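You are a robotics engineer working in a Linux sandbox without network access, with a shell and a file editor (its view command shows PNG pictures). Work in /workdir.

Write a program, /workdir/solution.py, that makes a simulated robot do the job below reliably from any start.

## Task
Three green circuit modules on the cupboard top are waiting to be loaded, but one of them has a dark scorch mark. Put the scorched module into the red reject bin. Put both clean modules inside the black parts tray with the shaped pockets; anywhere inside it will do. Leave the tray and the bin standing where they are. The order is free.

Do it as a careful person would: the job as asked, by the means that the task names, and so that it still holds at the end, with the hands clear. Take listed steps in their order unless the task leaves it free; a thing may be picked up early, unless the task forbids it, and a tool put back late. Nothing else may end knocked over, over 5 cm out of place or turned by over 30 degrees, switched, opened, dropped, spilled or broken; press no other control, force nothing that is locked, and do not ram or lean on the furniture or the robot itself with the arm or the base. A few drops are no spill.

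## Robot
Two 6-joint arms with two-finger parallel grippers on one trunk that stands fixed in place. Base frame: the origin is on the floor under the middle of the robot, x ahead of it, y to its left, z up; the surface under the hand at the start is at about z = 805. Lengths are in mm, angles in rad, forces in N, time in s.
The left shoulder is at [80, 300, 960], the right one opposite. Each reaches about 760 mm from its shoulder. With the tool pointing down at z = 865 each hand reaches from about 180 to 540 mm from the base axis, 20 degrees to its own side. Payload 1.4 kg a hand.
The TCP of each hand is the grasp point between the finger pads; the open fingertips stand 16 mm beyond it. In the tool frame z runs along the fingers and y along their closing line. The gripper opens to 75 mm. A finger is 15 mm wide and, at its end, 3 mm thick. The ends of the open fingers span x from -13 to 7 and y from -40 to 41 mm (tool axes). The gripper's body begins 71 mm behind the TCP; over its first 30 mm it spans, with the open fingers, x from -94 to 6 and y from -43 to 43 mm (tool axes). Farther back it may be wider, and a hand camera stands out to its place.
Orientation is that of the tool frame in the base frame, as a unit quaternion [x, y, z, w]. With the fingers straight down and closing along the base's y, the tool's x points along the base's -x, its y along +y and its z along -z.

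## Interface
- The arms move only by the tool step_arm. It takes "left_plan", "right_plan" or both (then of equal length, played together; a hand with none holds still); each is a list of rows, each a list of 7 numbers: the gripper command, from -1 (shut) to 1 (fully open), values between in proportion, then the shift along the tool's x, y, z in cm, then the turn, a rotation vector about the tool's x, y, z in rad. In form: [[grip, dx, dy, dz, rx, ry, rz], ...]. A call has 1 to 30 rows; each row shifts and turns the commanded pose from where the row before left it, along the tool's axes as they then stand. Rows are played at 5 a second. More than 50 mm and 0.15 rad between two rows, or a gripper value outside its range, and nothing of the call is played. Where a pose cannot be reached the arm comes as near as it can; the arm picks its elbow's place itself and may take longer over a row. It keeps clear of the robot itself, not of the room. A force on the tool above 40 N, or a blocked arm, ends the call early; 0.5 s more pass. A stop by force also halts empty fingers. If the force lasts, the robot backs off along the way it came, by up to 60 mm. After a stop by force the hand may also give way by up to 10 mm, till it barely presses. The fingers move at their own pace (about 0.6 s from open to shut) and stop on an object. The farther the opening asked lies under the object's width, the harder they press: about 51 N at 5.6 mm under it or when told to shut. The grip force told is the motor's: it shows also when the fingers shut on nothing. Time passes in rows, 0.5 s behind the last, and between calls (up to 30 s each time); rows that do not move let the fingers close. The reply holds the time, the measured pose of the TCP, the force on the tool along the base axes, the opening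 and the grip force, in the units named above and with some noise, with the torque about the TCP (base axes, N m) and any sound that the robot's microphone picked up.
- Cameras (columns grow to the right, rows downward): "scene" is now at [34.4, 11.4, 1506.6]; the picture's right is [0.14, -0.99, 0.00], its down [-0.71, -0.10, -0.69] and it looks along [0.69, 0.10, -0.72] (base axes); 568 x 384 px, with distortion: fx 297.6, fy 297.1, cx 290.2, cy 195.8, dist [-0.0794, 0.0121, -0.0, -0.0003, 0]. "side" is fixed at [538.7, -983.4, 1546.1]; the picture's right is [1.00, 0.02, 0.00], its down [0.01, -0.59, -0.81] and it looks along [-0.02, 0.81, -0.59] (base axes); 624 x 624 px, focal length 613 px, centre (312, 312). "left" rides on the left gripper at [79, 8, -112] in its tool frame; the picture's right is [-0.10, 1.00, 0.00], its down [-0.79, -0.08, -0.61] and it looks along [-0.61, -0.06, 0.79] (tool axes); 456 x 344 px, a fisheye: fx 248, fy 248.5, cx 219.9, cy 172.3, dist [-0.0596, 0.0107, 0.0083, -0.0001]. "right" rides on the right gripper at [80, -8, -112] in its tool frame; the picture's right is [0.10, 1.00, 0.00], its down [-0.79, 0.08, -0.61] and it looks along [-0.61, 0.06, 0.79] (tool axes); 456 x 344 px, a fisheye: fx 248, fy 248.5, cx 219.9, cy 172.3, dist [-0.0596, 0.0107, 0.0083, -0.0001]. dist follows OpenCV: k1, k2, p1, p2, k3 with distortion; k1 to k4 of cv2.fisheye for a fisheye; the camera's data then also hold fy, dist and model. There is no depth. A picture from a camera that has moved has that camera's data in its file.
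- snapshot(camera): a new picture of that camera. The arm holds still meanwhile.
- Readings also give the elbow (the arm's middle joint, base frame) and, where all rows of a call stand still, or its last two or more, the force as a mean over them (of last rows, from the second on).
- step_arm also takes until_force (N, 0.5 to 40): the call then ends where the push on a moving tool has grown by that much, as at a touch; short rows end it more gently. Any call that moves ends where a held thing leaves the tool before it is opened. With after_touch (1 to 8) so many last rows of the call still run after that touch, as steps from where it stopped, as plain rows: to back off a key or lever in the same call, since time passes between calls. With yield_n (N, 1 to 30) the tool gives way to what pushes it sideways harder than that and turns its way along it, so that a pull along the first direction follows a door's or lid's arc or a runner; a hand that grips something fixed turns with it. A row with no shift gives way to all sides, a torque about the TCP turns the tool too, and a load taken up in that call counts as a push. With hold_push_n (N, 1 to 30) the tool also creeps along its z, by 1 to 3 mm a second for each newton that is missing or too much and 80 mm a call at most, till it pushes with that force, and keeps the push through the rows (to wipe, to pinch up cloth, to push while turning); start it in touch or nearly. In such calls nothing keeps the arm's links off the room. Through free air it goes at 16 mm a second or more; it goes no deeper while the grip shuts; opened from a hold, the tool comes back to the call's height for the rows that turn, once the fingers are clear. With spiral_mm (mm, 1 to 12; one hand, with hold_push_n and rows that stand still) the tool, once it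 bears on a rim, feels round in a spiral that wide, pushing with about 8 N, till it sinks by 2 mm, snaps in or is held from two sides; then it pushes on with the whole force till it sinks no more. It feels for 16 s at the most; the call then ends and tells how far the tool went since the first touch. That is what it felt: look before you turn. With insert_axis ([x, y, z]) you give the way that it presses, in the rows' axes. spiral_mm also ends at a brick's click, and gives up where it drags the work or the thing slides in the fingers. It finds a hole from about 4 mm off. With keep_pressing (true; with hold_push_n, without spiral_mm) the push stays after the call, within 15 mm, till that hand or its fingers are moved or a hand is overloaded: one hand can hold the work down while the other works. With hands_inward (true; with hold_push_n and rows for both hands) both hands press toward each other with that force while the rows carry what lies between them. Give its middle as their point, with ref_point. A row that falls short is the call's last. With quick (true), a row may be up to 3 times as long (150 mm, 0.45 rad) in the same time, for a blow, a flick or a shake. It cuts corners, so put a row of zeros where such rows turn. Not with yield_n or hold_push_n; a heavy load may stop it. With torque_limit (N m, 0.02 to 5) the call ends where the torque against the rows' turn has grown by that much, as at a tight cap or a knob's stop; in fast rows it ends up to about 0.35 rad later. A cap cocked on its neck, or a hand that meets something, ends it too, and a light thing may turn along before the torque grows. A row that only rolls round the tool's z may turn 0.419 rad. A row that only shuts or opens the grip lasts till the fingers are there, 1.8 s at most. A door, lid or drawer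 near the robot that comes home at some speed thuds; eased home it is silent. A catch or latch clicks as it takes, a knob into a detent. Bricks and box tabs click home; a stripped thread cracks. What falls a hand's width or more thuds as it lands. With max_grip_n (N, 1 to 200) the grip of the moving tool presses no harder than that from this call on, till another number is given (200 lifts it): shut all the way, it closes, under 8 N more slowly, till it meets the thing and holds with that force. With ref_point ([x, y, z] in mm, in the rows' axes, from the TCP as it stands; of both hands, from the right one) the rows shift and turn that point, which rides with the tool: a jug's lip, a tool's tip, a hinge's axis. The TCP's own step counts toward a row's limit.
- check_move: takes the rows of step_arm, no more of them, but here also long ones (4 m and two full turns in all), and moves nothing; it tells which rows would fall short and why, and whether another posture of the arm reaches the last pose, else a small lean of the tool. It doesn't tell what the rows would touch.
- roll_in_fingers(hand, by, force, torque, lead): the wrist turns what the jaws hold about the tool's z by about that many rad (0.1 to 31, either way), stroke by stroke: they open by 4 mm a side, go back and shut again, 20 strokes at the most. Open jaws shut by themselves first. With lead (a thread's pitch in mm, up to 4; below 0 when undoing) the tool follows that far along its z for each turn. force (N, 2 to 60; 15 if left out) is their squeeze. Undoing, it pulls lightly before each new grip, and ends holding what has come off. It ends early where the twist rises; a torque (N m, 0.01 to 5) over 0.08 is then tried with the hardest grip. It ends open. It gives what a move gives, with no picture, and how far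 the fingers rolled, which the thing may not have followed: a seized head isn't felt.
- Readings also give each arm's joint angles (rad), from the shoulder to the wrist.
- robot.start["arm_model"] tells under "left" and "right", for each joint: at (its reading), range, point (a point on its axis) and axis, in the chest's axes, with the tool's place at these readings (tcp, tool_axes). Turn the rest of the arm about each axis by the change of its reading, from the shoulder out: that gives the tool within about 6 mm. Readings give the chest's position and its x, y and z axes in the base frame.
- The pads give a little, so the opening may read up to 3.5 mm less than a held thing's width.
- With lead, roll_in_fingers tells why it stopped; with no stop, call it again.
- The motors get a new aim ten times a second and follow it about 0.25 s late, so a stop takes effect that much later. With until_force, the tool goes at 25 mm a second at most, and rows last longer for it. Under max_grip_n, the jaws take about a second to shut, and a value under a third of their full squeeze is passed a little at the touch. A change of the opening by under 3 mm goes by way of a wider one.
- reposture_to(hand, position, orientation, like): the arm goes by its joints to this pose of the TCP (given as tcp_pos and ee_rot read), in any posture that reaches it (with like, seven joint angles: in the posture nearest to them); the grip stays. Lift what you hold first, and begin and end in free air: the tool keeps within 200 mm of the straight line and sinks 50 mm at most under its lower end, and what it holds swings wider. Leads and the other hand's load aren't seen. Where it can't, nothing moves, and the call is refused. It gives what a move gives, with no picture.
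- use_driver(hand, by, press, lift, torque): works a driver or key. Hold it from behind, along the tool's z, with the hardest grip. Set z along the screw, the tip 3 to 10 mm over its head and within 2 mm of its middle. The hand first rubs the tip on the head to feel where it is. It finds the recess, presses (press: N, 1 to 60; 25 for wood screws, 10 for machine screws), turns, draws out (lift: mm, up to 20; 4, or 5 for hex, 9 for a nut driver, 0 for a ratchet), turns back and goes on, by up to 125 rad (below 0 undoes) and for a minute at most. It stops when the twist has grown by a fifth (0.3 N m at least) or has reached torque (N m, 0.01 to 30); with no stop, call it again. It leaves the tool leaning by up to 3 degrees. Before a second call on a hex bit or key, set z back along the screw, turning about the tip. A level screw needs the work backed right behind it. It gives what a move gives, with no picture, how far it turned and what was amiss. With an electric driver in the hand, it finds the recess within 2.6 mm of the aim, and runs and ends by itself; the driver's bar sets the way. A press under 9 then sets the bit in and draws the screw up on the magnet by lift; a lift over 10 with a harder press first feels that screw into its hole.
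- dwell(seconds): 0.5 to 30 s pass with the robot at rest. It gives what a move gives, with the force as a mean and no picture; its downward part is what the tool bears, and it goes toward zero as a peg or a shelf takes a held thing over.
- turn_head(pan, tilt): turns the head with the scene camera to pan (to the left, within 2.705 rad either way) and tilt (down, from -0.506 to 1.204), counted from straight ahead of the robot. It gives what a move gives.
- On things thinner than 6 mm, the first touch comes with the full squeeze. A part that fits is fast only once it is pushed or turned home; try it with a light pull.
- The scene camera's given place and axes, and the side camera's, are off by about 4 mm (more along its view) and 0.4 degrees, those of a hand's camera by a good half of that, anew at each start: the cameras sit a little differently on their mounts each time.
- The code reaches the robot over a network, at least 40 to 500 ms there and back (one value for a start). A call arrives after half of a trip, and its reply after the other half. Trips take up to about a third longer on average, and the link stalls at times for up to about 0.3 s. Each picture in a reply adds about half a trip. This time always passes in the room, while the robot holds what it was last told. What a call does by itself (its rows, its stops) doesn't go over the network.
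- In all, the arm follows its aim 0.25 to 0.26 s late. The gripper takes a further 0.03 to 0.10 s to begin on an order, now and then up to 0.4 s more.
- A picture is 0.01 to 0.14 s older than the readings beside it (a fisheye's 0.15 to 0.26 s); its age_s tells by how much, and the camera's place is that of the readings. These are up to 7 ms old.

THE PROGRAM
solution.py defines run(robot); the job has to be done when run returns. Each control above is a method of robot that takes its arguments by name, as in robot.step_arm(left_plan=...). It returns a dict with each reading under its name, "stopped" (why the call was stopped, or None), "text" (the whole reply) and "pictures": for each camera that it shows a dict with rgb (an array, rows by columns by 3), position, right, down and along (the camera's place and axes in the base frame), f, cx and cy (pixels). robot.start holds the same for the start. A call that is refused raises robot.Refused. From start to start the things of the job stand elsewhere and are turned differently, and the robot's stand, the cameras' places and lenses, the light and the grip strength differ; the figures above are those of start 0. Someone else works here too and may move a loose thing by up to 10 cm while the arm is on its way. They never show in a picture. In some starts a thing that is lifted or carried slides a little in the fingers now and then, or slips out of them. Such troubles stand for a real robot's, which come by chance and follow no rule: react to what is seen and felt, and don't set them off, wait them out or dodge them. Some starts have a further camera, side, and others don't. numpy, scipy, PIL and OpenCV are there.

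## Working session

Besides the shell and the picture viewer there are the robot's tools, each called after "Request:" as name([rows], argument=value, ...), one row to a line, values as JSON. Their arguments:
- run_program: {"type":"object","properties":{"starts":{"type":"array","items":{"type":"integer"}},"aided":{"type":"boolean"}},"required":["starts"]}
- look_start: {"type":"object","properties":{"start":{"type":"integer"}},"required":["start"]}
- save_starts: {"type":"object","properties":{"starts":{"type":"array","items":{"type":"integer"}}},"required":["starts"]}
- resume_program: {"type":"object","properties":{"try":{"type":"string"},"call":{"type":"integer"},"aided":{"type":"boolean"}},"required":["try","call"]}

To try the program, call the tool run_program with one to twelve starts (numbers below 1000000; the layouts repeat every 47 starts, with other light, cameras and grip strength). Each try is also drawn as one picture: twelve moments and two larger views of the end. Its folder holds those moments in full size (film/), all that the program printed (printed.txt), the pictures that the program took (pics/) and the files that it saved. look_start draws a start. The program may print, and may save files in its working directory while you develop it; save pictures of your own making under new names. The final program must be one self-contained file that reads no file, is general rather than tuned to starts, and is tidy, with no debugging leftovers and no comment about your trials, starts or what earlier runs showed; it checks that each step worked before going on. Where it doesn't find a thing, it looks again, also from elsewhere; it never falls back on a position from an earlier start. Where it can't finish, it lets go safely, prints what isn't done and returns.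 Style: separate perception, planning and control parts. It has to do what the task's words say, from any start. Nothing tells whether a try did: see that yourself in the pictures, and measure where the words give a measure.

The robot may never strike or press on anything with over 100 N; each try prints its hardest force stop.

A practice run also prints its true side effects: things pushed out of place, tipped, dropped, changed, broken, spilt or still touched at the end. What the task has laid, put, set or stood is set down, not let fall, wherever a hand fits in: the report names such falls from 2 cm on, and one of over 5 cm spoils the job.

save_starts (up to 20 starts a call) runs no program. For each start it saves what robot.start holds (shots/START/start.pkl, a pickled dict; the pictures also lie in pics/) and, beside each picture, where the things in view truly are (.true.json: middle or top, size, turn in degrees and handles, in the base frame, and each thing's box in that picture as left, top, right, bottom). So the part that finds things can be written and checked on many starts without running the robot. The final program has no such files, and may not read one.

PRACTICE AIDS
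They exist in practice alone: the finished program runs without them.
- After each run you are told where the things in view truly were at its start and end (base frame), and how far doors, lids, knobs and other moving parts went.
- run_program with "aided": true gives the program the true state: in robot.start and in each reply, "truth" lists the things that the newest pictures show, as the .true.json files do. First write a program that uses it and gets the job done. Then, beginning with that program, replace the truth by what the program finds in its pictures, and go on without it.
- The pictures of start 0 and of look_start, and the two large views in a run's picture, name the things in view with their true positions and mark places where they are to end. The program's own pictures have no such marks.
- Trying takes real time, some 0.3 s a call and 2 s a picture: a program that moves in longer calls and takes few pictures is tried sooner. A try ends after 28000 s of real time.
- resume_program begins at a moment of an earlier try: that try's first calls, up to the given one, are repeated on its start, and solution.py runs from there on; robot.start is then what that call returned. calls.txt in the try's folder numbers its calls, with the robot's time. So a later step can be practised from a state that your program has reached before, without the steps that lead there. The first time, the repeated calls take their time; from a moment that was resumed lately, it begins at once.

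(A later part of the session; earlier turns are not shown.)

```bash
cd /workdir && cat src/d_planning.py
```

```text
# ======================================================================================
# Planning
# ======================================================================================


class Kinematics:
    """Closed-form kinematics of one arm: swing, shoulder, elbow, wrist pitch, wrist yaw, roll.

    The tool truly lies off the pose that the motors report: turned by skew, moved by shift.
    """

    UPPER_ARM, FOREARM, CROOK = 264.0, np.hypot(60, 245), np.arctan2(60, 245)
    WRIST_TO_TCP = np.array([44.0, 0.0, 166.3])
    LOW = np.array([-2.2, -1.2, 0.0, -1.51, -1.3, -2.03])
    HIGH = np.array([2.2, 1.95, 2.75, 1.51, 1.3, 2.03])
    STRETCH = 514.0

    def __init__(self, side):
        self.side = side
        self.foot = np.array([60.0, 300.0 * side, 960.0])
        self.skew, self.shift = np.eye(4), np.zeros(3)

    def to_true(self, reported):
        return shifted(reported @ self.skew, self.shift)

    def to_reported(self, tool):
        return shifted(tool, -self.shift) @ inverse(self.skew)

    def calibrate(self, reported, true):
        self.skew = pose(reported[:3, :3].T @ true[:3, :3], np.zeros(3))
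        self.shift = true[:3, 3] - reported[:3, 3]

    def tool(self, joints):
        swing, shoulder, elbow, pitch, yaw, roll = np.moveaxis(np.asarray(joints, float), -1, 0)
        return self.to_true(
            pose(about("z", swing), self.foot) @ pose(about("y", shoulder), [20, 0, 0])
            @ pose(about("y", elbow), [0, 0, 264]) @ pose(about("y", pitch), [-60, 0, 245])
            @ pose(about("x", yaw) @ about("z", roll), [0, 0, 74])
            @ pose(np.eye(3), self.WRIST_TO_TCP))

    def solve(self, tool):
        """Joint angles for tool poses, and the reserve to the arm's limits (roughly in mm)."""
        tool = self.to_reported(tool)
        axes = tool[..., :3, :3]
        wrist = tool[..., :3, 3] - axes @ self.WRIST_TO_TCP - self.foot
        swing = np.arctan2(wrist[..., 1], wrist[..., 0])
        axes = about("z", -swing) @ axes
        slope = np.arctan2(axes[..., 0, 2], axes[..., 2, 2]) % (2 * np.pi)
        axes = about("y", -slope) @ axes
        yaw = np.arctan2(-axes[..., 1, 2], axes[..., 2, 2])
        roll = np.arctan2(-axes[..., 0, 1], axes[..., 0, 0])
        out = np.hypot(wrist[..., 0], wrist[..., 1]) - 20 - 74 * np.sin(slope)
        up = wrist[..., 2] - 74 * np.cos(slope)
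        span, a, b = np.hypot(out, up), self.UPPER_ARM, self.FOREARM
        held = np.minimum(span, self.STRETCH)
        bend = np.arccos(np.clip((held ** 2 - a ** 2 - b ** 2) / (2 * a * b), -1, 1))
        shoulder = np.arctan2(out, up) - np.arctan2(b * np.sin(bend), a + b * np.cos(bend))
        elbow = bend + self.CROOK
        joints = np.stack([swing, shoulder, elbow, slope - shoulder - elbow, yaw, roll], -1)
        room = np.minimum(joints - self.LOW, self.HIGH - joints).min(-1)
        return np.clip(joints, self.LOW, self.HIGH), np.minimum(self.STRETCH - span, 100 * room)

    def joints(self, tool):
        return self.solve(tool)[0]

    def reserve(self, tool):
        return self.solve(tool)[1]

    def nearest(self, tool):
        """The poses themselves where they are in reach, else close ones that are."""
        return self.tool(self.joints(tool))

    def bearing(self, points):
        return np.arctan2(points[..., 1] - self.foot[1], points[..., 0] - self.foot[0])

    def distance(self, points):
        return np.linalg.norm(points[..., :2] - self.foot[:2], axis=-1)

    def rest_pose(self):
        return self.tool([1.0 * self.side, -0.2, 1.65, 1.3, 0, 0])

    def skeleton(self, tool):
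        """Places of the shoulder, the elbow and the wrist."""
        swing, shoulder, elbow = self.joints(tool)[:3]
        links = [[20, 0, 0], about("y", shoulder) @ [0, 0, 264],
                 about("y", shoulder + elbow) @ [-60, 0, 245]]
        return apply(pose(about("z", swing), self.foot), np.cumsum(links, 0))

    def ascent(self, tool, height, points, step=15.0):
        """Poses from the tool's upward, with the lowest of its points rising plumb.

        The hand tips outward about that point as far as it must to stay in reach.
        """
        placed = apply(tool, points)
        pivot = pose(about("z", self.joints(tool)[0]), placed[placed[:, 2].argmin()])
        tips = pose(about("y", -np.arange(0, 0.9, 0.01)), np.zeros(3))
        heights = np.linspace(0, height, int(np.ceil(abs(height) / step)) + 1)
        options = raised((pivot @ tips @ inverse(pivot) @ tool)[None], heights[:, None])
        reserve = np.minimum(self.reserve(options), min(3, self.reserve(tool) - 1e-6))
        return options[np.arange(len(heights)), reserve.argmax(1)]


def hand_points(opening):
    """Points on the fingers, and with some room to spare on the body, wrist and camera."""
    rings = [cut[[0, 1, 3, 2]] for side in (-1, 1)
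             for cut in finger_outline(opening, side).reshape(-1, 4, 3)]
    rings += [prism(rectangle(-98, 8, -50, 50), z) for z in (-68, -84, -100)]
    wrist = [prism(disc(-44, 0, radius), z)
             for z, radius in ((-120, 38), (-140, 38), (-160, 38), (-190, 50), (-240, 55))]
    stalk = [prism([(x, -12), (x, 12)], -112) for x in range(0, 70, 16)]
    camera = [prism(disc(88, 0, radius) * [1, 1.25], -124 + z)
              for z, radius in ((-26, 11), (-11, 26), (11, 26), (26, 11))]
    return np.concatenate([along_edges(ring) for ring in rings] + wrist + stalk + camera)


class Terrain:
    """Height map of what stands on the cupboard, widened by a range of safety margins."""

    CELL, CORNER, CELLS = 2.0, np.array([0.0, -900.0]), (550, 900)
    WIDEST = 30

    def __init__(self, things):
        solids = [apply(frame, box_corners(box)) for frame, boxes in things for box in boxes]
        plan = np.zeros(self.CELLS[::-1], np.uint8)
        for corners in sorted(solids, key=lambda solid: solid[:, 2].max()):
            fill(plan, (corners[:, :2] - self.CORNER) / self.CELL, corners[:, 2].max() - TABLE_Z)
        self.heights = np.array([
            cv2.dilate(plan, cv2.getStructuringElement(cv2.MORPH_ELLIPSE, (size, size)))
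            for size in range(1, self.WIDEST + 2, 2)])

    def headroom(self, frames, points, margin):
        """How far the points of each frame can sink while keeping the margin to the sides."""
        placed = apply(frames, points)
        x, y = (((placed[..., i] - self.CORNER[i]) / self.CELL + 0.5).astype(int)
                .clip(0, self.CELLS[i] - 1) for i in (0, 1))
        layer = np.round(np.asarray(margin) / self.CELL).astype(int)[..., None]
        return (placed[..., 2] - self.heights[layer, y, x]).min(-1) - TABLE_Z


@dataclass
class Scene:
    bin: np.ndarray
    tray: np.ndarray
    waiting: list        # modules that are not yet where they belong
    loaded: list         # modules in the tray
    ground: np.ndarray   # points known to lie on the cupboard top

    def terrain(self, without=None):
        modules = [(module.pose, MODULE_BOXES) for module in self.waiting + self.loaded
                   if module is not without]
        return Terrain([(self.bin, (BIN_BOTTOM, *BIN_WALLS)),
                        (self.tray, (TRAY_BODY, *TRAY_WALLS)), *modules])

    def inland(self, points):
        """How far the points lie inside the part of the cupboard top that is known."""
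        sides = ConvexHull(self.ground[:, :2]).equations
        return -(points[..., :2] @ sides[:, :2].T + sides[:, 2]).max(-1)


def make_scene(bin_pose, tray, modules, earlier):
    """The scene as it has been seen. What an earlier one knew of the cupboard top is kept."""
    loaded = [module for module in modules if not module.scorched
              and within(tray, TRAY_INSIDE + 12, apply(module.pose, MODULE_POINTS)).all()]
    waiting = [module for module in modules if module not in loaded]
    ground = [apply(bin_pose, box_corners(BIN_BOTTOM)), apply(tray, 0.8 * box_corners(TRAY_BODY))]
    ground += [apply(module.pose, MODULE_POINTS) for module in waiting if module.on_table]
    ground += [earlier.ground] if earlier else []
    return Scene(bin_pose, tray, waiting, loaded, np.concatenate(ground))


@dataclass(eq=False)
class Grasp:
    tool: np.ndarray     # pose of the tool in the module's frame
    width: float         # of what the fingers hold
    cost: float

    def __post_init__(self):
        self.opening = min(self.width + 30, FULL_OPENING)     # to come with
        self.parting = self.width + 13                        # to leave with
        self.points = hand_points(self.opening)


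def make_grasps():
    """Grips of the connector, by its flanks or its ends, leaning by various angles.

    Held at its very edge, a module reaches deepest into the bin.
    """
    leans = np.radians([-25, -12, 0, 12, 24, 34, 42])
    kinds = (((0, 2), (-14, 44.5, 14.5), 15.5, 0, leans),
             ((1, 3), (-16, 44.5, 18), 45.5, 3, leans),
             ((1,), (-16, 49, 18), 45.5, 9, leans[1:3]))
    grasps = []
    for quarters, tips, width, cost, angles in kinds:
        for quarter, lean in product(quarters, angles):
            axes = about("z", quarter * np.pi / 2) @ about("y", np.pi - lean)
            position = np.array(tips) - 16 * axes[:, 2] + [0, 0, 6 * abs(np.sin(lean))]
            position[:2] += 4 * axes[:2, 2]
            grasps.append(Grasp(pose(axes, position), width, cost + 14 * lean ** 2))
    return grasps


GRASPS = make_grasps()
CLEARANCE = 34.0
DETOUR_COST = 22.0


def access_cost(kinematics, grasp, frames, terrain):
    """Cost of having the hand at a grasp on a module at each of the poses (inf: it can't)."""
    tools = frames @ grasp.tool
    reserve = np.minimum(kinematics.reserve(tools), kinematics.reserve(raised(tools, 25)) + 4)
    cost = np.where(reserve > 6, 0.6 * (22 - reserve).clip(0), np.inf)
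    close = np.flatnonzero(np.isfinite(cost))
    for margin, penalty in ((22, 3), (14, 10), (8, np.inf)):
        close = close[terrain.headroom(tools[close], grasp.points, margin) < -1]
        cost[close] += penalty
    return cost


def pointing(azimuth, lean, roll):
    """Tool axes that lean from straight down toward the azimuth."""
    return about("z", azimuth) @ about("y", np.pi - lean) @ about("z", roll)


def evolve(cost_of, low, high, rounds):
    """Random search with refinement for the least cost within bounds: (cost, values)."""
    random, span = np.random.default_rng(0), np.subtract(high, low)
    values = random.uniform(low, high, (150 * rounds, len(low)))
    cost = cost_of(values)
    for spread in np.geomspace(0.14, 0.012, rounds):
        keep = np.argsort(cost)[:16]
        young = np.repeat(values[keep], 16, 0)
        young = np.clip(young + random.normal(0, spread, young.shape) * span, low, high)
        values, cost = np.r_[values[keep], young], np.r_[cost[keep], cost_of(young)]
    return cost.min(), values[cost.argmin()]


def place_in_bin(kinematics, grasp, held, scene, terrain, effort=1):
    """Cost and tool pose for setting the module on the bin's floor, as flat as reach allows.

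    Above all, the module must reach the floor before the hand comes down on the rim.
    """
    load, middle = apply(held, MODULE_POINTS), apply(held, MODULE_MIDDLE)
    hand, floor = hand_points(grasp.parting), TABLE_Z + BIN_FLOOR

    def tools_for(values):
        x, y, azimuth, lean, roll = values.T[:5]
        spot = apply(scene.bin, np.stack([x, y, np.zeros(len(x))], -1))
        axes = pointing(kinematics.bearing(spot) + azimuth, lean, roll)
        tools = pose(axes, spot - axes @ middle)
        return raised(tools, floor - apply(tools, load)[..., 2].min(-1))

    def cost_of(values):
        tools, margin = tools_for(values), values[:, 5]
        spare = terrain.headroom(tools, hand, 8)
        overlap = ((-terrain.headroom(tools, load, margin)).clip(0)
                   + (-6 - terrain.headroom(tools, hand, margin)).clip(0))
        topple = apply(tools, middle[None])[:, 0, 2] - MODULE_MIDDLE[2] - floor
        sideways = (np.abs(tools[:, 2, 1]) - 0.45).clip(0)
        return (3 * (12 - spare).clip(0) + 4 * overlap + 0.4 * topple + 60 * sideways
                + 0.2 * (22 - margin) ** 2 + 8 * (3 - kinematics.reserve(tools)).clip(0))

    cost, values = evolve(cost_of, (-55, -95, -0.8, -0.1, -2, 8), (55, 95, 0.8, 1.5, 2, 22),
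                          8 * effort)
    return (cost if cost < 200 else np.inf), tools_for(values[None])[0]


def place_in_tray(kinematics, grasp, held, scene, terrain, effort=1):
    """Cost and tool pose for laying the module on the tray's deck.

    Askew to the pockets, it bridges them and lies flat.
    """
    random = np.random.default_rng(0)
    x, y, yaw = random.uniform((-125, -115, -np.pi), (125, 115, np.pi), (700 * effort, 3)).T
    local = standing(x, y, TRAY_DECK, yaw)
    inset = (TRAY_INSIDE - np.abs(apply(local, MODULE_POINTS)[..., :2]).max(1)).min(-1)
    frames = scene.tray @ local
    cost = 0.4 * (45 - inset).clip(0) + 8 * np.cos(2 * yaw) ** 2
    cost += 0.01 * kinematics.distance(frames[:, :3, 3])
    fits = (inset > 20) & (terrain.headroom(frames, MODULE_POINTS, 18) > -1)
    if not fits.any():
        return np.inf, None
    frames, hold = frames[fits], replace(grasp, tool=inverse(held))
    cost = cost[fits] + access_cost(kinematics, hold, frames, terrain)
    cost += 6 * (terrain.headroom(frames, MODULE_POINTS, 30) < -1)
    return cost.min(), frames[cost.argmin()] @ hold.tool


@dataclass
class Transfer:
    """Pick a module up and put it in its container, or (with a stage) back on the cupboard."""
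    cost: float
    module: Module
    hand: str
    grasp: Grasp
    stage: np.ndarray = None


@dataclass
class Slide:
    """Press the fingertips on a module and draw it over the cupboard top."""
    cost: float
    module: Module
    hand: str
    tool: np.ndarray     # in the module's frame
    shift: np.ndarray


def placer_for(module):
    return place_in_bin if module.scorched else place_in_tray


def plan_transfer(arms, scene, module, setbacks):
    """The cheapest first transfer on the module's way, directly or by way of a stage."""
    terrain = scene.terrain(without=module)
    pick, finish = {}, {}
    for (hand, kinematics), grasp in product(arms.items(), GRASPS):
        base = grasp.cost + 12 * setbacks[hand, grasp]
        pick[hand, grasp] = base + access_cost(kinematics, grasp, module.pose[None], terrain)[0]
        finish[hand, grasp] = base + placer_for(module)(
            kinematics, grasp, inverse(grasp.tool), scene, terrain)[0]
    way = min(pick, key=lambda way: pick[way] + finish[way])
    direct = Transfer(pick[way] + finish[way], module, *way)
    if direct.cost <= min(pick.values()) + min(finish.values()) + DETOUR_COST:
        return direct

    low, high = scene.ground.min(0), scene.ground.max(0)
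    x, y, yaw = np.random.default_rng(0).uniform(
        (*low[:2], -np.pi), (min(high[0], 620), high[1], np.pi), (5000, 3)).T
    stages = standing(x, y, TABLE_Z, yaw)
    stages = stages[scene.inland(stages[:, :3, 3]) > 55]
    stages = stages[terrain.headroom(stages, MODULE_POINTS, 24) > -1][:500]
    if not len(stages):
        return direct
    access = np.array([access_cost(arms[hand], grasp, stages, terrain) for hand, grasp in pick])
    first = access + np.array(list(pick.values()))[:, None]
    second = access + np.array([finish[way] + way[1].cost for way in pick])[:, None]
    carry = np.linalg.norm(stages[:, :3, 3] - module.pose[:3, 3], axis=1)
    total = first.min(0) + second.min(0) + 0.02 * carry + DETOUR_COST
    best = total.argmin()
    if direct.cost <= total[best]:
        return direct
    return Transfer(total[best], module, *list(pick)[first[:, best].argmin()], stages[best])


def plan_slide(hand, kinematics, scene, module):
    """A way to draw a module that can't be gripped to where there is reach and room."""
    terrain, points = scene.terrain(without=module), hand_points(0)
    connector = Terrain([(module.pose, [CONNECTOR])])
    tips = np.concatenate([finger_outline(0, side)[:4] for side in (-1, 1)])
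    bearing = kinematics.bearing(module.pose[:3, 3])

    def moves_for(values):
        x, y, azimuth, lean, roll, heading, length = values.T
        spot = apply(module.pose, np.stack([x, y, np.full(len(x), BOARD_TOP + 2)], -1))
        axes = pointing(bearing + azimuth, lean, roll)
        lowest = tips[(axes[:, 2] @ tips.T).argmin(1)]
        shift = -length[:, None] * about("z", bearing + heading)[..., 0]
        return pose(axes, spot - np.einsum("nij,nj->ni", axes, lowest)), shift

    def cost_of(values):
        tools, shift = moves_for(values)
        end = shifted(module.pose, shift)
        reserve = kinematics.reserve(tools)
        faults = (6 - reserve).clip(0) + (-connector.headroom(tools, points, 10)).clip(0)
        faults += (55 - scene.inland(end[:, :3, 3])).clip(0)
        for share, margin in ((0.0, 0), (0.25, 6), (0.5, 12), (0.75, 16), (1.0, 20)):
            faults += (-terrain.headroom(shifted(tools, share * shift), points, 14)).clip(0)
            faults += (-1 - terrain.headroom(shifted(module.pose, share * shift),
                                             MODULE_POINTS, margin)).clip(0)
        return (1000 * (faults > 0) + 10 * faults + 0.6 * (25 - reserve).clip(0)
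                + 0.15 * (kinematics.distance(end[:, :3, 3]) - 520).clip(0)
                + 0.2 * np.linalg.norm(values[:, :2] - MODULE_MIDDLE[:2], axis=1)
                + 15 * values[:, 3] + 5 * values[:, 2] ** 2 + 8 * values[:, 5] ** 2)

    cost, values = evolve(cost_of, (-26, -38, -0.7, 0, -1.9, -1.5, 50),
                          (26, 5, 0.7, 1.2, 1.9, 1.5, 180), 14)
    tools, shift = moves_for(values[None])
    return Slide(cost if cost < 1000 else np.inf, module, hand,
                 inverse(module.pose) @ tools[0], shift[0])


def plan_step(arms, scene, setbacks):
    """The next thing to do, for the nearest module that anything can be done for."""
    modules = sorted(scene.waiting, key=lambda module: module.pose[0, 3])
    for module in modules:
        step = plan_transfer(arms, scene, module, setbacks)
        if np.isfinite(step.cost):
            return step
    for module in modules:
        step = min((plan_slide(hand, kinematics, scene, module)
                    for hand, kinematics in arms.items()), key=lambda slide: slide.cost)
        if np.isfinite(step.cost):
            return step
    return None


def plan_lookout(kinematics, spot, terrain):
    """Cost and tool pose for looking down on a spot with the hand's camera."""
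    points = hand_points(FULL_OPENING)

    def cost_of(joints):
        tools = kinematics.tool(joints)
        ray = spot - apply(tools, [HAND_CAMERA])[:, 0]
        ray /= np.linalg.norm(ray, axis=1, keepdims=True)
        aside = np.arccos(np.einsum("ni,ni->n", ray, tools[:, :3, :3] @ CLEAR_SIGHT))
        beyond = kinematics.distance(apply(tools, points)).max(-1) - kinematics.distance(spot)
        return (300 * (aside - 0.2).clip(0) + 100 * np.arccos(-ray[:, 2]) + beyond.clip(0)
                + 3 * (70 - terrain.headroom(tools, points, 30)).clip(0)
                + (TABLE_Z + 170 - tools[:, 2, 3]).clip(0))

    side = kinematics.bearing(spot)
    cost, joints = evolve(cost_of, (side - 0.4, 0, 0.6, -1.3, -1.1, -1.9),
                          (side + 0.4, 1.3, 2.0, 1.3, 1.1, 1.9), 10)
    return cost, kinematics.tool(joints)


def sidestep(frame, terrain):
    """A small shift that takes a module out from under a rim before it is lifted."""
    shifts = np.concatenate([prism(disc(0, 0, radius), 0) for radius in (0, 8, 16)])
    frames = shifted(frame, shifts)
    room = sum(terrain.headroom(frames, MODULE_POINTS, margin) > -1 for margin in range(0, 12, 2))
    return shifts[room.argmax()]


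def entry_height(kinematics, tool, points, terrain):
    """From how high the points must come down to a tool pose, past the walls round it."""
    for height in range(35, 200, 10):
        if terrain.headroom(kinematics.ascent(tool, height, points)[-1], points, 30) > CLEARANCE:
            break
    return height


def plan_route(kinematics, start, goal, points, terrain):
    """The lowest way up, across and down that keeps the points well clear of everything."""
    lifts = (0, 25, 50, 80, 110, 145, 190)
    ups, downs = ({lift: kinematics.ascent(end, lift, points) for lift in lifts}
                  for end in (start, goal))
    best = (-np.inf, None)
    for up, down in sorted(product(lifts, lifts), key=lambda pair: np.hypot(*pair)):
        a, b = kinematics.joints(ups[up][-1]), kinematics.joints(downs[down][-1])
        across = kinematics.tool(np.linspace(a, b, 40))
        room = terrain.headroom(across, points, 24).min()
        if room > best[0]:
            rows = max(np.abs(b - a).max() / 0.09, gap(across[0], across[-1])[0] / 25)
            across = kinematics.tool(np.linspace(a, b, int(rows) + 2))
            best = (room, np.concatenate([ups[up][1:], across[1:], downs[down][::-1][1:]]))
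        if room > CLEARANCE:
            break
    return best[1]
```

```bash
cd /workdir && cat src/e_control.py src/f_job.py
```

```text
# ======================================================================================
# Control
# ======================================================================================


class Trouble(Exception):
    """A step did not work out."""


def insist(action, *arguments):
    """Do something that can be begun anew from wherever it was stopped, three times at most."""
    for _ in range(2):
        with suppress(Trouble):
            return action(*arguments)
    return action(*arguments)


class Arm:
    """One arm. Rows are relative to the commanded pose, so that pose is tracked here."""

    def __init__(self, robot, name):
        self.robot, self.name = robot, name
        self.kinematics = Kinematics(1 if name == "left" else -1)
        self.reading = robot.start
        self.command = self.reported
        self.opening = FULL_OPENING
        self.held = None      # pose of the held module in the tool frame

    @property
    def reported(self):
        return pose(Rotation.from_quat(self.reading[f"{self.name}_ee_rot"]).as_matrix(),
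                    self.reading[f"{self.name}_tcp_pos"])

    @property
    def tool(self):
        return self.kinematics.to_true(self.reported)

    @property
    def aim(self):
        return self.kinematics.to_true(self.command)

    @property
    def lead(self):
        """How far the commanded pose lies ahead of the tool."""
        return self.command[:3, 3] - self.reported[:3, 3]

    @property
    def width(self):
        return self.reading[f"{self.name}_width"]

    @property
    def points(self):
        """Points on the hand and on what it holds, in the tool frame."""
        load = [] if self.held is None else [apply(self.held, MODULE_POINTS)]
        return np.concatenate([hand_points(self.opening), *load])

    def hand_solids(self):
        solids = [finger_outline(self.width, side) for side in (-1, 1)] + [box_corners(PALM)]
        return [apply(self.tool, solid) for solid in solids]

    def load_solids(self):
        if self.held is None:
            return []
        return [apply(self.tool @ self.held, box_corners(box)) for box in MODULE_BOXES]

    def solids(self):
        """Convex solids round the whole arm and its load."""
        cube = box_corners((-1, 1) * 3)
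        palm, stalk, camera = apply(self.tool, [(-44, 0, -115), (0, 0, -112), (88, 0, -124)])
        shoulder, elbow, wrist = self.kinematics.skeleton(self.tool)
        links = ((shoulder, elbow, 45), (elbow, wrist, 42), (wrist, palm, 38), (stalk, camera, 20))
        return ([np.r_[a + size * cube, b + size * cube] for a, b, size in links]
                + self.hand_solids() + self.load_solids())

    def look(self):
        """A picture from the hand's camera, with the hand masked out."""
        view = View(self.robot.snapshot(camera=self.name)["pictures"][self.name])
        view.pose = self.tool @ inverse(self.reported) @ view.pose
        view.hide(self.hand_solids(), 5)
        return view

    def follow(self, path):
        """Play the poses as rows; it is trouble if the arm stops on the way."""
        commands = self.kinematics.to_reported(self.kinematics.nearest(np.asarray(path)))
        commands = np.concatenate([line(a, b, 45, 0.14)
                                   for a, b in zip([self.command, *commands], commands)])
        grip = 2 * self.opening / FULL_OPENING - 1
        for first in range(0, len(commands), 30):
            batch = np.array([self.command, *commands[first:first + 30]])
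            steps = inverse(batch[:-1]) @ batch[1:]
            rows = np.c_[np.full(len(steps), grip), steps[:, :3, 3] / 10,
                         to_vector(steps[:, :3, :3])]
            try:
                self.reading = self.robot.step_arm(**{f"{self.name}_plan": rows.tolist()})
            except self.robot.Refused as refusal:
                raise Trouble(f"a move of the {self.name} arm was refused: {refusal}") from None
            self.command = batch[-1]
            if self.reading["stopped"]:
                way = np.concatenate([line(a, b, 1, 0.01) for a, b in zip(batch, batch[1:])])
                self.command = min(way, key=lambda at: np.dot(gap(at, self.reported), (1, 50)))
                if "now the measured one" in self.reading["stopped"]:
                    self.command = self.reported
                raise Trouble(f"the {self.name} arm stopped: {self.reading['stopped']}")

    def set_opening(self, opening):
        self.opening = opening
        self.follow([self.aim] * 2)

    def travel(self, goal, terrain):
        self.follow(plan_route(self.kinematics, self.aim, goal, self.points, terrain))

    def above(self, tool, height):
        return self.kinematics.ascent(tool, height, self.points)[-1]

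    def lift(self, height):
        self.follow(self.kinematics.ascent(self.aim, height, self.points)[1:])

    def settle(self, target):
        """Go straight to the target, and make up for what the soft joints fall short."""
        if gap(self.tool, target)[0] > 8:
            self.follow(line(self.aim, shifted(target, (0.6 * self.lead).clip(-5, 5)), 12))
        for _ in range(3):
            short = target[:3, 3] - self.tool[:3, 3]
            if np.linalg.norm(short) < 2 or gap(self.aim, target)[0] > 14:
                break
            self.follow([shifted(self.aim, 0.8 * short.clip(-8, 8))])

    def lower(self, target, height):
        """Come down on the target from that height, and go on till something bears the hand.

        Returns how far over the target the hand has ended.
        """
        path = np.r_[self.kinematics.ascent(target, height, self.points, 6)[::-1],
                     self.kinematics.ascent(target, -60, self.points, 6)[1:]]
        done, levels, lead = 0, {0: self.tool[2, 3]}, self.lead * [1, 1, 0] / 2
        while done < len(path) - 1:
            rows = 4 if self.tool[2, 3] - target[2, 3] > 25 and self.lead[2] > -12 else 2
            self.follow(shifted(path[done + 1:done + 1 + rows], lead))
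            done += rows
            levels[done] = self.tool[2, 3]
            earlier = max((row for row in levels if row <= done - 4), default=None)
            stalled = earlier is not None and levels[earlier] - levels[done] < 7
            if self.lead[2] < (-5 if stalled else -18):
                break
            lead = ((lead + self.lead * [1, 1, 0]) / 2).clip(-7, 7)
        self.follow([raised(self.aim, 10)])
        return self.tool[2, 3] - target[2, 3]

    def park(self, terrain):
        """Go to the rest pose, clear of the cupboard and of the head's view."""
        rest = self.kinematics.rest_pose()
        if gap(self.aim, rest)[0] < 1:
            return
        self.travel(rest, terrain)
        self.command = self.kinematics.to_reported(rest)
        with suppress(self.robot.Refused):
            self.reading = self.robot.reposture_to(
                hand=self.name, position=self.command[:3, 3].tolist(),
                orientation=Rotation.from_matrix(self.command[:3, :3]).as_quat().tolist(),
                like=list(self.reading[f"{self.name}_joint angles"]))


def sight(arm, module, search=False):
    """Find a module with the hand's camera.

    One that lies flat on the cupboard top has a well known pose, and so shows where the hand
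    truly is. Of any other it is the pose that is corrected.
    """
    view, starts = arm.look(), [module.pose]
    backdrop, slack = (TABLE_COLOUR, HAND_SLACK) if module.on_table else (None, LOOSE_SLACK)
    if search:
        spot = np.r_[module.pose[:2, 3], apply(module.pose, MODULE_POINTS)[:, 2].min()]
        attitudes = about("z", np.radians([-12, -6, 0, 6, 12])) @ module.pose[:3, :3]
        starts.append(search_module(view, spot, 54, attitudes))
    seen = max((align_module(view, start, slack, module.scorched, backdrop) for start in starts),
               key=lambda fit: fit.match)
    tool = module.pose @ inverse(seen.pose) @ arm.tool
    distance, angle = gap(arm.reported if search else arm.tool, tool)
    moved = module.on_table and (distance > (30 if search else 12) or angle > 0.22)
    if moved or seen.match < FAIR_MATCH:
        raise Trouble("the module is not where it was seen")
    if module.on_table:
        arm.kinematics.calibrate(arm.reported, tool)
    else:
        module.pose = seen.pose


def check_hold(arm, module, grasp):
    """See how the module sits in the fingers. Returns how far it has slid."""
    seen = find_in_fingers(arm.look(), arm.tool, arm.held, module.scorched)
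    if abs(arm.width - grasp.width) > 2.5 or seen.match < FAINT_MATCH:
        raise Trouble("the module is not in the fingers as it should be")
    before, arm.held = arm.held, inverse(arm.tool) @ seen.pose
    return np.abs(apply(before, MODULE_POINTS) - apply(arm.held, MODULE_POINTS)).max()


def pick(arm, module, grasp, scene):
    def target():
        return module.pose @ grasp.tool

    arm.opening = grasp.opening
    arm.travel(arm.above(target(), 60), scene.terrain())
    sight(arm, module, search=True)
    if arm.kinematics.reserve(target()) < 0:
        raise Trouble("the module is out of reach for this grasp")
    arm.follow(line(arm.aim, arm.above(target(), 24), 12))
    sight(arm, module)
    arm.settle(target())
    sight(arm, module)
    if gap(arm.tool, target())[0] > 3:
        arm.settle(target())
    if gap(arm.tool, target())[0] > 8:
        raise Trouble("the fingers did not get round the module")
    arm.set_opening(0)
    if arm.width > grasp.width + 5:     # the tips have caught the board under the connector
        arm.set_opening(grasp.opening)
        arm.lift(30)
        arm.settle(raised(target(), 7))
        arm.set_opening(0)
    if abs(arm.width - grasp.width) > 2.5:
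        raise Trouble("the fingers did not shut on the module as planned")
    arm.held = inverse(grasp.tool)
    aside = sidestep(module.pose, scene.terrain(without=module))
    if aside.any():
        arm.follow(line(arm.aim, raised(shifted(arm.aim, aside), 12), 8))
    arm.lift(42)
    check_hold(arm, module, grasp)


def release(arm, opening, height):
    """Open the fingers, draw them off the module along their length, and rise."""
    arm.set_opening(opening)
    arm.held = None
    back = raised(arm.tool, 10)
    arm.follow([back, *line(back, back @ pose(np.eye(3), [0, 0, -16]), 8)])
    arm.lift(height)


def let_go(arm, module, grasp, scene):
    """Give up a transfer. A module that is still in the fingers is set down where it was."""
    if arm.held is not None:
        arm.set_opening(0)
        if arm.width > 8:
            target = module.pose @ inverse(arm.held)
            arm.travel(arm.above(target, 35), scene.terrain(without=module))
            arm.lower(target, 35)
    release(arm, grasp.opening, 40)


def slide(arm, step, scene):
    target = step.module.pose @ step.tool
    arm.opening = 0
    arm.travel(arm.above(target, 50), scene.terrain())
    sight(arm, step.module, search=True)
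    arm.settle(arm.above(target, 6))
    arm.follow(line(arm.aim, raised(arm.aim, -25), 5))
    pull = step.shift * (1 + 20 / np.linalg.norm(step.shift))
    arm.follow(line(arm.aim, shifted(arm.aim, pull), 8))
    arm.lift(70)


# ======================================================================================
# The job
# ======================================================================================


class Job:
    """Look at the whole scene, do the one step that it calls for, and look again."""

    GAZES = ((0.0, 0.9), (-0.35, 0.85), (0.35, 0.85), (0.0, 1.1))
    LOOKOUTS = prism([(620, 130), (620, 430), (620, -130), (620, -430)], TABLE_Z)
    MOST_STEPS = 24

    def __init__(self, robot):
        self.robot = robot
        self.arms = {name: Arm(robot, name) for name in ("left", "right")}
        self.scene = None
        self.bin_used = False         # whether a module has been seen in the bin
        self.setbacks = Counter()     # failures by hand and grasp

    def look(self, camera="scene"):
        view = View(self.robot.snapshot(camera=camera)["pictures"][camera])
        view.hide([solid for arm in self.arms.values() for solid in arm.solids()], 2)
        return view

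    def head_views(self):
        for pan, tilt in self.GAZES:
            self.robot.turn_head(pan=pan, tilt=tilt)
            yield self.look()

    def view_from_above(self, spot):
        """A picture of a spot from the hand's camera that can best be held over it."""
        terrain = self.scene.terrain()
        _, tool, arm = min(((*plan_lookout(arm.kinematics, spot, terrain), arm)
                            for arm in self.arms.values()), key=lambda option: option[0])
        self.park(but=arm)
        arm.opening = FULL_OPENING
        arm.travel(tool, terrain)
        return arm.look()

    def further_views(self):
        yield self.view_from_above(self.scene.bin[:3, 3])
        self.park()
        yield from self.head_views()
        if "side" in self.robot.start["pictures"]:
            yield self.look("side")
        yield from map(self.view_from_above, self.LOOKOUTS)

    def find_containers(self):
        """The poses of the bin and the tray, and the picture that shows them."""
        for view in self.head_views():
            shapes = bin_in(view), tray_in(view)
            frames = [shape.find() for shape in shapes]
            if all(shape.overlap(frame) > 0.7 for shape, frame in zip(shapes, frames)):
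                return *frames, view
        raise Trouble("the bin and the tray are not both to be seen")

    def survey(self):
        """Look, from as many places as it takes, till all three modules are accounted for."""
        self.park()
        bin_pose, tray, first = self.find_containers()
        found = []
        for view in chain([first], self.further_views()):
            self.bin_used |= bin_holds_module(view, bin_pose)
            found = find_modules(view, tray, found, 3 - self.bin_used)
            self.bin_used &= len(found) < 3
            self.scene = make_scene(bin_pose, tray, label(found), self.scene)
            if len(found) + self.bin_used == 3:
                break
        self.park()

    def track_containers(self):
        """Whether the bin or the tray has been moved; the scene is brought up to date."""
        view, scene = next(self.head_views()), self.scene
        before = [scene.bin, scene.tray]
        scene.bin, scene.tray = bin_in(view).track(scene.bin), tray_in(view).track(scene.tray)
        return not np.array_equal(before, [scene.bin, scene.tray])

    def carry(self, arm, step):
        """Bring the held module over its place. Returns the tool's target and height over it."""
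        for _ in range(4):
            terrain = self.scene.terrain(without=step.module)
            if step.stage is None:
                cost, target = placer_for(step.module)(arm.kinematics, step.grasp, arm.held,
                                                       self.scene, terrain, effort=3)
                if not np.isfinite(cost):
                    raise Trouble("there is no way to set the module down as it is held")
            else:
                target = step.stage @ inverse(arm.held)
            height = entry_height(arm.kinematics, target, arm.points, terrain)
            arm.travel(arm.above(target, height), terrain)
            moved = self.track_containers()
            if check_hold(arm, step.module, step.grasp) < 6 and not moved:
                return target, height
        raise Trouble("the module keeps shifting in the fingers")

    def transfer(self, arm, step):
        pick(arm, step.module, step.grasp, self.scene)
        target, height = self.carry(arm, step)
        if arm.lower(target, height) > 30:
            arm.lift(height)
            raise Trouble("something is in the way of the module")
        release(arm, step.grasp.parting, height + 10)
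        if step.stage is None and step.module.scorched:
            view = self.view_from_above(self.scene.bin[:3, 3])
            self.bin_used = bin_holds_module(view, self.scene.bin)

    def attempt(self, step):
        arm = self.arms[step.hand]
        try:
            if isinstance(step, Slide):
                slide(arm, step, self.scene)
            else:
                self.transfer(arm, step)
        except Trouble as trouble:
            print(f"Looking again: {trouble}.")
            if isinstance(step, Slide):
                insist(arm.lift, 60)
            else:
                self.setbacks[step.hand, step.grasp] += 1
                insist(let_go, arm, step.module, step.grasp, self.scene)

    def park(self, but=None):
        terrain = self.scene.terrain() if self.scene else Terrain([])
        for arm in self.arms.values():
            if arm is not but:
                insist(arm.park, terrain)

    def work(self):
        for arm in self.arms.values():
            insist(arm.lift, max(TABLE_Z + BIN_RIM + 70 - arm.tool[2, 3], 10))
        self.survey()
        for _ in range(self.MOST_STEPS):
            step = plan_step({name: arm.kinematics for name, arm in self.arms.items()},
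                             self.scene, self.setbacks)
            if step is None:
                break
            self.attempt(step)
            self.survey()

    def left_undone(self):
        waiting, loaded = (self.scene.waiting, self.scene.loaded) if self.scene else ([], [])
        undone = []
        if not self.bin_used or any(module.scorched for module in waiting):
            undone.append("the scorched module is not seen in the reject bin")
        if len(loaded) < 2:
            undone.append(f"{len(loaded)} of the 2 clean modules seen in the tray")
        return undone


def run(robot):
    job = Job(robot)
    try:
        job.work()
    except Trouble as trouble:
        print(f"Stopped: {trouble}.")
        with suppress(Trouble):
            job.park()
    undone = job.left_undone()
    print(f"Not done: {'; '.join(undone)}." if undone else "All three modules are sorted.")
```

```bash
cd /workdir && cat build.sh dev/tail.py dev/lib.py dev/data.py dev/pics.py dev/lg.sh dev/rg.sh dev/ed.py dev/x9.py dev/t4.py; ls runs shots dev
```

```text
#!/bin/sh
cd /workdir
if [ "$1" = dev ]; then cat src/*.py dev/tail.py > solution.py; else cat src/*.py > solution.py; fi
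python3 -c "import ast;ast.parse(open('solution.py').read())"


# ---- DEV HOOKS ----
np.set_printoptions(precision=1,suppress=True,linewidth=200)
_log=open('log.txt','w');_R=[None];_n=[0]
def L(*a): print(f'[{_n[0]}]',*a,file=_log,flush=True)
def six(T): return np.r_[T[:3,3],np.degrees(to_vector(T[:3,:3]))]
def xyy(T): return np.r_[T[:3,3],np.degrees(yaw_of(T))]
def gname(g):
    i=GRASPS.index(g);k=i//7
    return f"{'pinch pinch2 endA endB deep'.split()[k]}{np.degrees(np.arcsin(-g.tool[2,0])):+.0f}"
def _truth(near,name='module'):
    if 'truth' not in _R[0].start: return None
    th=[]
    for c in ('scene',)+(('side',) if 'side' in _R[0].start['pictures'] else ()): th+=_R[0].snapshot(camera=c)['truth']
    th=[t for t in th if name in t['name']]
    if not th: return None
    t=min(th,key=lambda t:np.linalg.norm(np.array(t['centre'])-near));return t['centre'],t['yaw'],t['tilt'],t['foot_top_z']
def hook(owner,name,after):
    f=owner[name] if isinstance(owner,dict) else getattr(owner,name)
    def g(*a,**k):
        try: r=f(*a,**k)
        except Trouble as e: L('TROUBLE in',name,e);raise
        after(r,*a,**k);return r
    if isinstance(owner,dict): owner[name]=g
    else: setattr(owner,name,g)
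G=globals()
def _al(r,view,start,slack,*a,**k):
    if view.fisheye and len(a)<3: L('  align',f'm{r.match:.2f} s{r.seen:.2f}',six(inverse(start)@r.pose))
hook(G,'align_module',_al)
hook(G,'sight',lambda r,arm,*a,**k:L('sight shift',arm.kinematics.shift,'skew',six(arm.kinematics.skew)[3:]))
hook(G,'check_hold',lambda r,arm,*a:L('hold slid',r,'w',arm.width))
hook(Arm,'settle',lambda r,arm,t,*a:L('  settle err',arm.tool[:3,3]-t[:3,3],'ang %.1f'%np.degrees(gap(arm.tool,t)[1]),'lead',arm.aim[:3,3]-t[:3,3],'res %.0f'%arm.kinematics.reserve(arm.aim)))
def _fo(r,arm,path):
    if 'out of reach' in arm.reading['text']: L('REACH',arm.reading['text'][:200].replace('\n',' '))
    L('    move',len(path),arm.tool[:3,3],'lag',arm.tool[:3,3]-arm.aim[:3,3],'F',arm.reading[arm.name+'_contact_force'],'w',arm.width)
hook(Arm,'follow',_fo)
def _lo(r,arm,t,*a):
    P=arm.tool@arm.held;c=apply(P,[0,0,15])
    L('lower over',r,'pred',c,'yaw %.0f tilt %.0f low %.0f'%(np.degrees(yaw_of(P)),np.degrees(np.arccos(P[2,2])),apply(P,MODULE_POINTS)[:,2].min()),'true',_truth(c))
hook(Arm,'lower',_lo)
_J=[None]
hook(G,'bin_holds_module',lambda r,v,*a:(r or v.fisheye) and L('INBIN',r,v.fisheye))
hook(Job,'track_containers',lambda r,*a:r and L('CONTAINER MOVED'))
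hook(G,'let_go',lambda r,*a:L('let go'))
hook(G,'pick',lambda r,*a:None)
hook(Job,'transfer',lambda r,*a:None)
hook(Job,'find_containers',lambda r,*a:L('containers %.2f %.2f'%(bin_in(r[2]).overlap(r[0]),tray_in(r[2]).overlap(r[1]))))
hook(G,'find_in_fingers',lambda r,v,t,h,s:L('  fingers m%.2f'%r.match,six(inverse(t)@r.pose@inverse(h))))
def _ps(st,*a):
    if st is None: L('PLAN none');return
    L('PLAN',type(st).__name__,st.hand,'S' if st.module.scorched else 'c',xyy(st.module.pose),'$%.0f'%st.cost,*((gname(st.grasp),None if st.stage is None else xyy(st.stage)) if isinstance(st,Transfer) else (st.shift,)))
hook(G,'plan_step',_ps)
def _sv(r,job):
    _J[0]=job;s=job.scene;L('SURVEY bin',xyy(s.bin),'tray',xyy(s.tray))
    for k,ms in (('wait',s.waiting),('load',s.loaded)):
        for m in ms:L('  ',k,xyy(m.pose),f'm{m.match:.2f} s{m.seen:.2f} sh{m.shade:.2f} t{np.degrees(np.arccos(min(1,m.pose[2,2]))):.0f}')
hook(Job,'survey',_sv)
class _Count:
    def __init__(s,r): s._r=r
    def __getattr__(s,n):
        f=getattr(s._r,n)
        if n in('start','Refused'): return f
        def g(**k):
            _n[0]+=1
            try: r=f(**k)
            except s._r.Refused as e: L('REFUSED',n,e);raise
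            for l in r.get('text','').split('\n'):
                if 'sound' in l or 'heard' in l: L('SOUND',l)
            return r
        return g
_run=run
def run(robot):
    _R[0]=_Count(robot);_run(_R[0])
import glob
exec(''.join(open(f).read() for f in sorted(glob.glob('/workdir/src/*.py'))))
np.set_printoptions(precision=2,suppress=True,linewidth=200)
from common import load,starts
def tpose(t): return standing(t['centre'][0],t['centre'][1],805,np.radians(t['yaw']))
def wrap(a,m=360): return (a+m/2)%m-m/2
import json,pickle
def six(T): return np.r_[T[:3,3],np.degrees(to_vector(T[:3,:3]))]
def picture(f):
    d=json.load(open(f[:-4]+'.json'));d['rgb']=cv2.imread(f)[:,:,::-1];return d
def handview(pic,hand,width,start):
    d=load(start)[0];T0=pose(Rotation.from_quat(d[hand+'_ee_rot']).as_matrix(),d[hand+'_tcp_pos'])
    v=View(pic);T=v.pose@inverse(View(d['pictures'][hand]).pose)@T0
    v.hide([apply(T,s) for s in [finger_outline(width,-1),finger_outline(width,1),box_corners((-94, 9, -60, 60, -130, -64))]],5);return v,T
def overlay(v,frames,boxes=MODULE_BOXES):
    im=v.rgb.copy();im[v.free==0]*=[.6,.6,1];im=cv2.resize(im.astype(np.uint8)[:,:,::-1],None,fx=2,fy=2)
    for F in frames:
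        for b in boxes:
            cv2.polylines(im,[((v.project(apply(F,prism(rectangle(*b[:4]),b[5])))+.5)*2-.5).round().astype(np.int32)],True,(255,0,255),1)
    return im
def true_scene(th):
    ms=[Module(tpose(t),1,1,0.3 if 'scorched' in t['name'] else 1,'scorched' in t['name']) for t in th if 'module' in t['name']]
    B=tpose(th[3]);T=tpose(th[2])
    ground=np.concatenate([apply(m.pose,MODULE_POINTS) for m in ms]+[apply(B,box_corners(BIN_BOTTOM)),apply(T,.8*box_corners(TRAY_BODY))])
    return Scene(B,T,ms,[],ground)
def gname(g):
    i=GRASPS.index(g);k=i//7
    return f"{'pinch pinch2 endA endB deep'.split()[k]}{np.degrees(np.arcsin(-g.tool[2,0])):+.0f}"
from lib import *
from pics import files
import re,os
def nums(s): return np.array([float(x) for x in re.findall(r'-?\d+\.?\d*',s)])
def picks(run):
    F=files(run);s=int(run.split('start')[1]);out=[];w=75
    for l in open(f'/workdir/runs/{run}/log.txt'):
        if not l.startswith('['): continue
        c=int(l[1:l.index(']')])
        if 'PLAN Transfer' in l or 'PLAN Slide' in l:
            p=l.split();x=nums(l[l.index('[',1):l.index(']',6)]);out.append(dict(run=run,start=s,hand=p[3],scorched=p[4]=='S',pose=standing(*x[:3],np.radians(x[3])),grasp=l.split('$')[1].split()[1],looks=[],holds=[]))
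        elif ' move ' in l: w=float(l.split()[-1])
        elif 'sight shift' in l and out: out[-1]['looks'].append((F[c],w))
        elif 'hold slid' in l and out: out[-1]['holds'].append((F[c],w))
    return out
def hv(p,f,w):
    pic=picture(f);v=View(pic);d=load(0)[0];h=p['hand']
    T0=pose(Rotation.from_quat(d[h+'_ee_rot']).as_matrix(),d[h+'_tcp_pos'])
    T=v.pose@inverse(View(d['pictures'][h]).pose)@T0
    v.hide([apply(T,s) for s in [finger_outline(w,-1),finger_outline(w,1),box_corners(PALM)]],5);return v,T
def allpicks(lo=9):
    return [p for r in sorted(os.listdir('/workdir/runs')) if int(r[:3])>=lo and os.path.exists(f'/workdir/runs/{r}/log.txt') for p in picks(r)]
if __name__=='__main__':
    P=allpicks();print(len(P),sum(len(p['looks'])==3 for p in P),Counter(p['grasp'] for p in P))
import sys,glob,os
def files(run):
    calls=[int(l.split()[0]) for l in open(f'/workdir/runs/{run}/calls.txt') if 'snapshot' in l]
    fs=sorted((f for f in glob.glob(f'/workdir/runs/{run}/pics/*.png') if not os.path.basename(f).startswith('000')),key=lambda f:int(os.path.basename(f).split('_')[0]))
    return dict(zip(calls,fs))
if __name__=='__main__':
    d=files(sys.argv[1]);print(' '.join(d[int(c)] for c in sys.argv[2:]))
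#!/bin/sh
for r in "$@"; do echo "== $r"; grep -E "PLAN|TROUBLE|lower over|INBIN|MOVED|SOUND|REFUSED|let go|REACH" $r/log.txt | grep -v "in pick the module is not\|in transfer the\|INBIN True False" | sed -E 's/ +/ /g; s/\[ /[/g; s/([0-9])\.[0-9]?([] ,])/\1\2/g; s/PLAN (Transfer )?//; s/the module is //' | cut -c1-150; done
#!/bin/sh
awk -v a=$2 -v b=$3 '{n=substr($1,2)+0} n>=a&&n<=b' /workdir/runs/$1/log.txt | sed -E 's/ +/ /g; s/\[ /[/g' | cut -c1-130
def sub(path, old, new):
    s=open(path).read(); assert s.count(old)==1,(path,old,s.count(old)); open(path,'w').write(s.replace(old,new))
def between(path,a,b,new):
    s=open(path).read(); i=s.index(a); j=s.index(b,i) if b else len(s); open(path,'w').write(s[:i]+new+s[j:])
A,B,C,D,E,F=['/workdir/src/'+n+'.py' for n in 'a_head b_shapes c_perception d_planning e_control f_job'.split()]
def run(robot):
    _R[0]=robot=_Count(robot);arm=Arm(robot,'left');k=arm.kinematics;arm.opening=0;arm.command=k.rest_pose();k.shift=np.array([0,3,-8.])
    tips=np.concatenate([finger_outline(0,s)[:4] for s in (-1,1)]);c=np.array([654,-3,820.])
    ter=Terrain([(standing(659,-186,805,.04),BIN_WALLS),(standing(515,367,805,1.2),TRAY_WALLS),(standing(410,3,805,.2),MODULE_BOXES),(standing(654,-3,805,-1.6),MODULE_BOXES)])
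    for lean,roll,out in ((.72,0,0),(.9,1.57,0),(.9,-1.57,0),(1.0,1.57,68),(.6,0,0),(.6,1.57,0),(.6,0,66),(.2,0,0)):
        b=k.bearing(c);u=np.array([np.cos(b),np.sin(b),0]);ax=pointing(b,lean,roll);lo=tips[(tips@ax[2]).argmin()]
        T=pose(ax,np.r_[c[:2],807 if out else 817]+out*u-ax@lo)
        if c[0]<540: break
        arm.travel(arm.above(T,40),ter);arm.settle(arm.above(T,6));arm.follow(line(arm.aim,raised(arm.aim,-30),5))
        arm.follow(line(arm.aim,shifted(arm.aim,-(65 if out else 40)*u),8));arm.lift(70);t=_truth(c);L('TEST',lean,roll,out,'res',k.reserve(T),t[0]-c,t[1]);c=np.array(t[0])
from lib import *
import sys,time
def simulate(sc,name):
    arms={'left':Kinematics(1),'right':Kinematics(-1)};o=f'{name} ';t0=time.time()
    for _ in range(8):
        if not sc.waiting:break
        st=plan_step(arms,sc,Counter())
        if st is None:o+=' STUCK';break
        m=st.module;o+=f" | {'S' if m.scorched else 'c'} {st.hand[0]} "
        if isinstance(st,Slide):o+=f'SLIDE {np.linalg.norm(st.shift):.0f} t{np.degrees(np.arccos(-st.tool[2,2])):.0f} ${st.cost:.0f}';m.pose=shifted(m.pose,st.shift);continue
        o+=f'{gname(st.grasp)} ${st.cost:.0f}'
        if st.stage is not None:o+=' STAGE';m.pose=st.stage;continue
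        ter=sc.terrain(m);H=inverse(st.grasp.tool);c,T=placer_for(m)(arms[st.hand],st.grasp,H,sc,ter,3);P=T@H
        sc.waiting=[w for w in sc.waiting if w is not m]
        if m.scorched:
            mg=max(k for k in range(0,31,2) if ter.headroom(P,MODULE_POINTS,k)>-1)
            o+=f' [drop {apply(P,MODULE_POINTS)[:,2].min()-809:.0f} tilt {np.degrees(np.arccos(P[2,2])):.0f} m{mg}]'
        else:m.pose=P;sc.loaded.append(m)
    print(o,f'{time.time()-t0:.0f}s',flush=True)
if __name__=='__main__':
    for s in map(int,sys.argv[1:]): simulate(true_scene(load(s)[1]),s)
dev:
ba.py
base.py
cam.py
common.py
data.py
e1.py
e2.py
e3.py
ed.py
hv.py
kin.py
lg.sh
lib.py
mont.py
o1.txt
o2.txt
pics.py
rg.sh
t1.py
t10.py
t11.py
t12.py
t1b.py
t2.py
t3.py
t4.py
t5.py
t6.py
t7.py
t8.py
t9.py
tail.py
x4.py
x5.py
x6.py
x7.py
x8.py
x9.py
x_common.py

runs:
003_start2
004_start2
005_start0
006_start2
007_start0
008_start0
009_start1
009_start2
009_start3
009_start4
009_start5
009_start6
010_start14
010_start19
010_start4
010_start5
010_start7
010_start8
011_start14
011_start19
011_start4
012_start16
013_start16
014_start16
015_start8
016_start10
016_start11
016_start12
016_start13
016_start14
016_start15
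016_start17
016_start18
016_start20
016_start21
016_start7
016_start9
017_start21
018_start21
019_start21
020_start21

shots:
0
1
10
11
12
13
14
15
16
17
18
19
2
20
21
22
23
24
25
26
27
28
29
3
30
31
32
33
4
5
6
7
8
9
```

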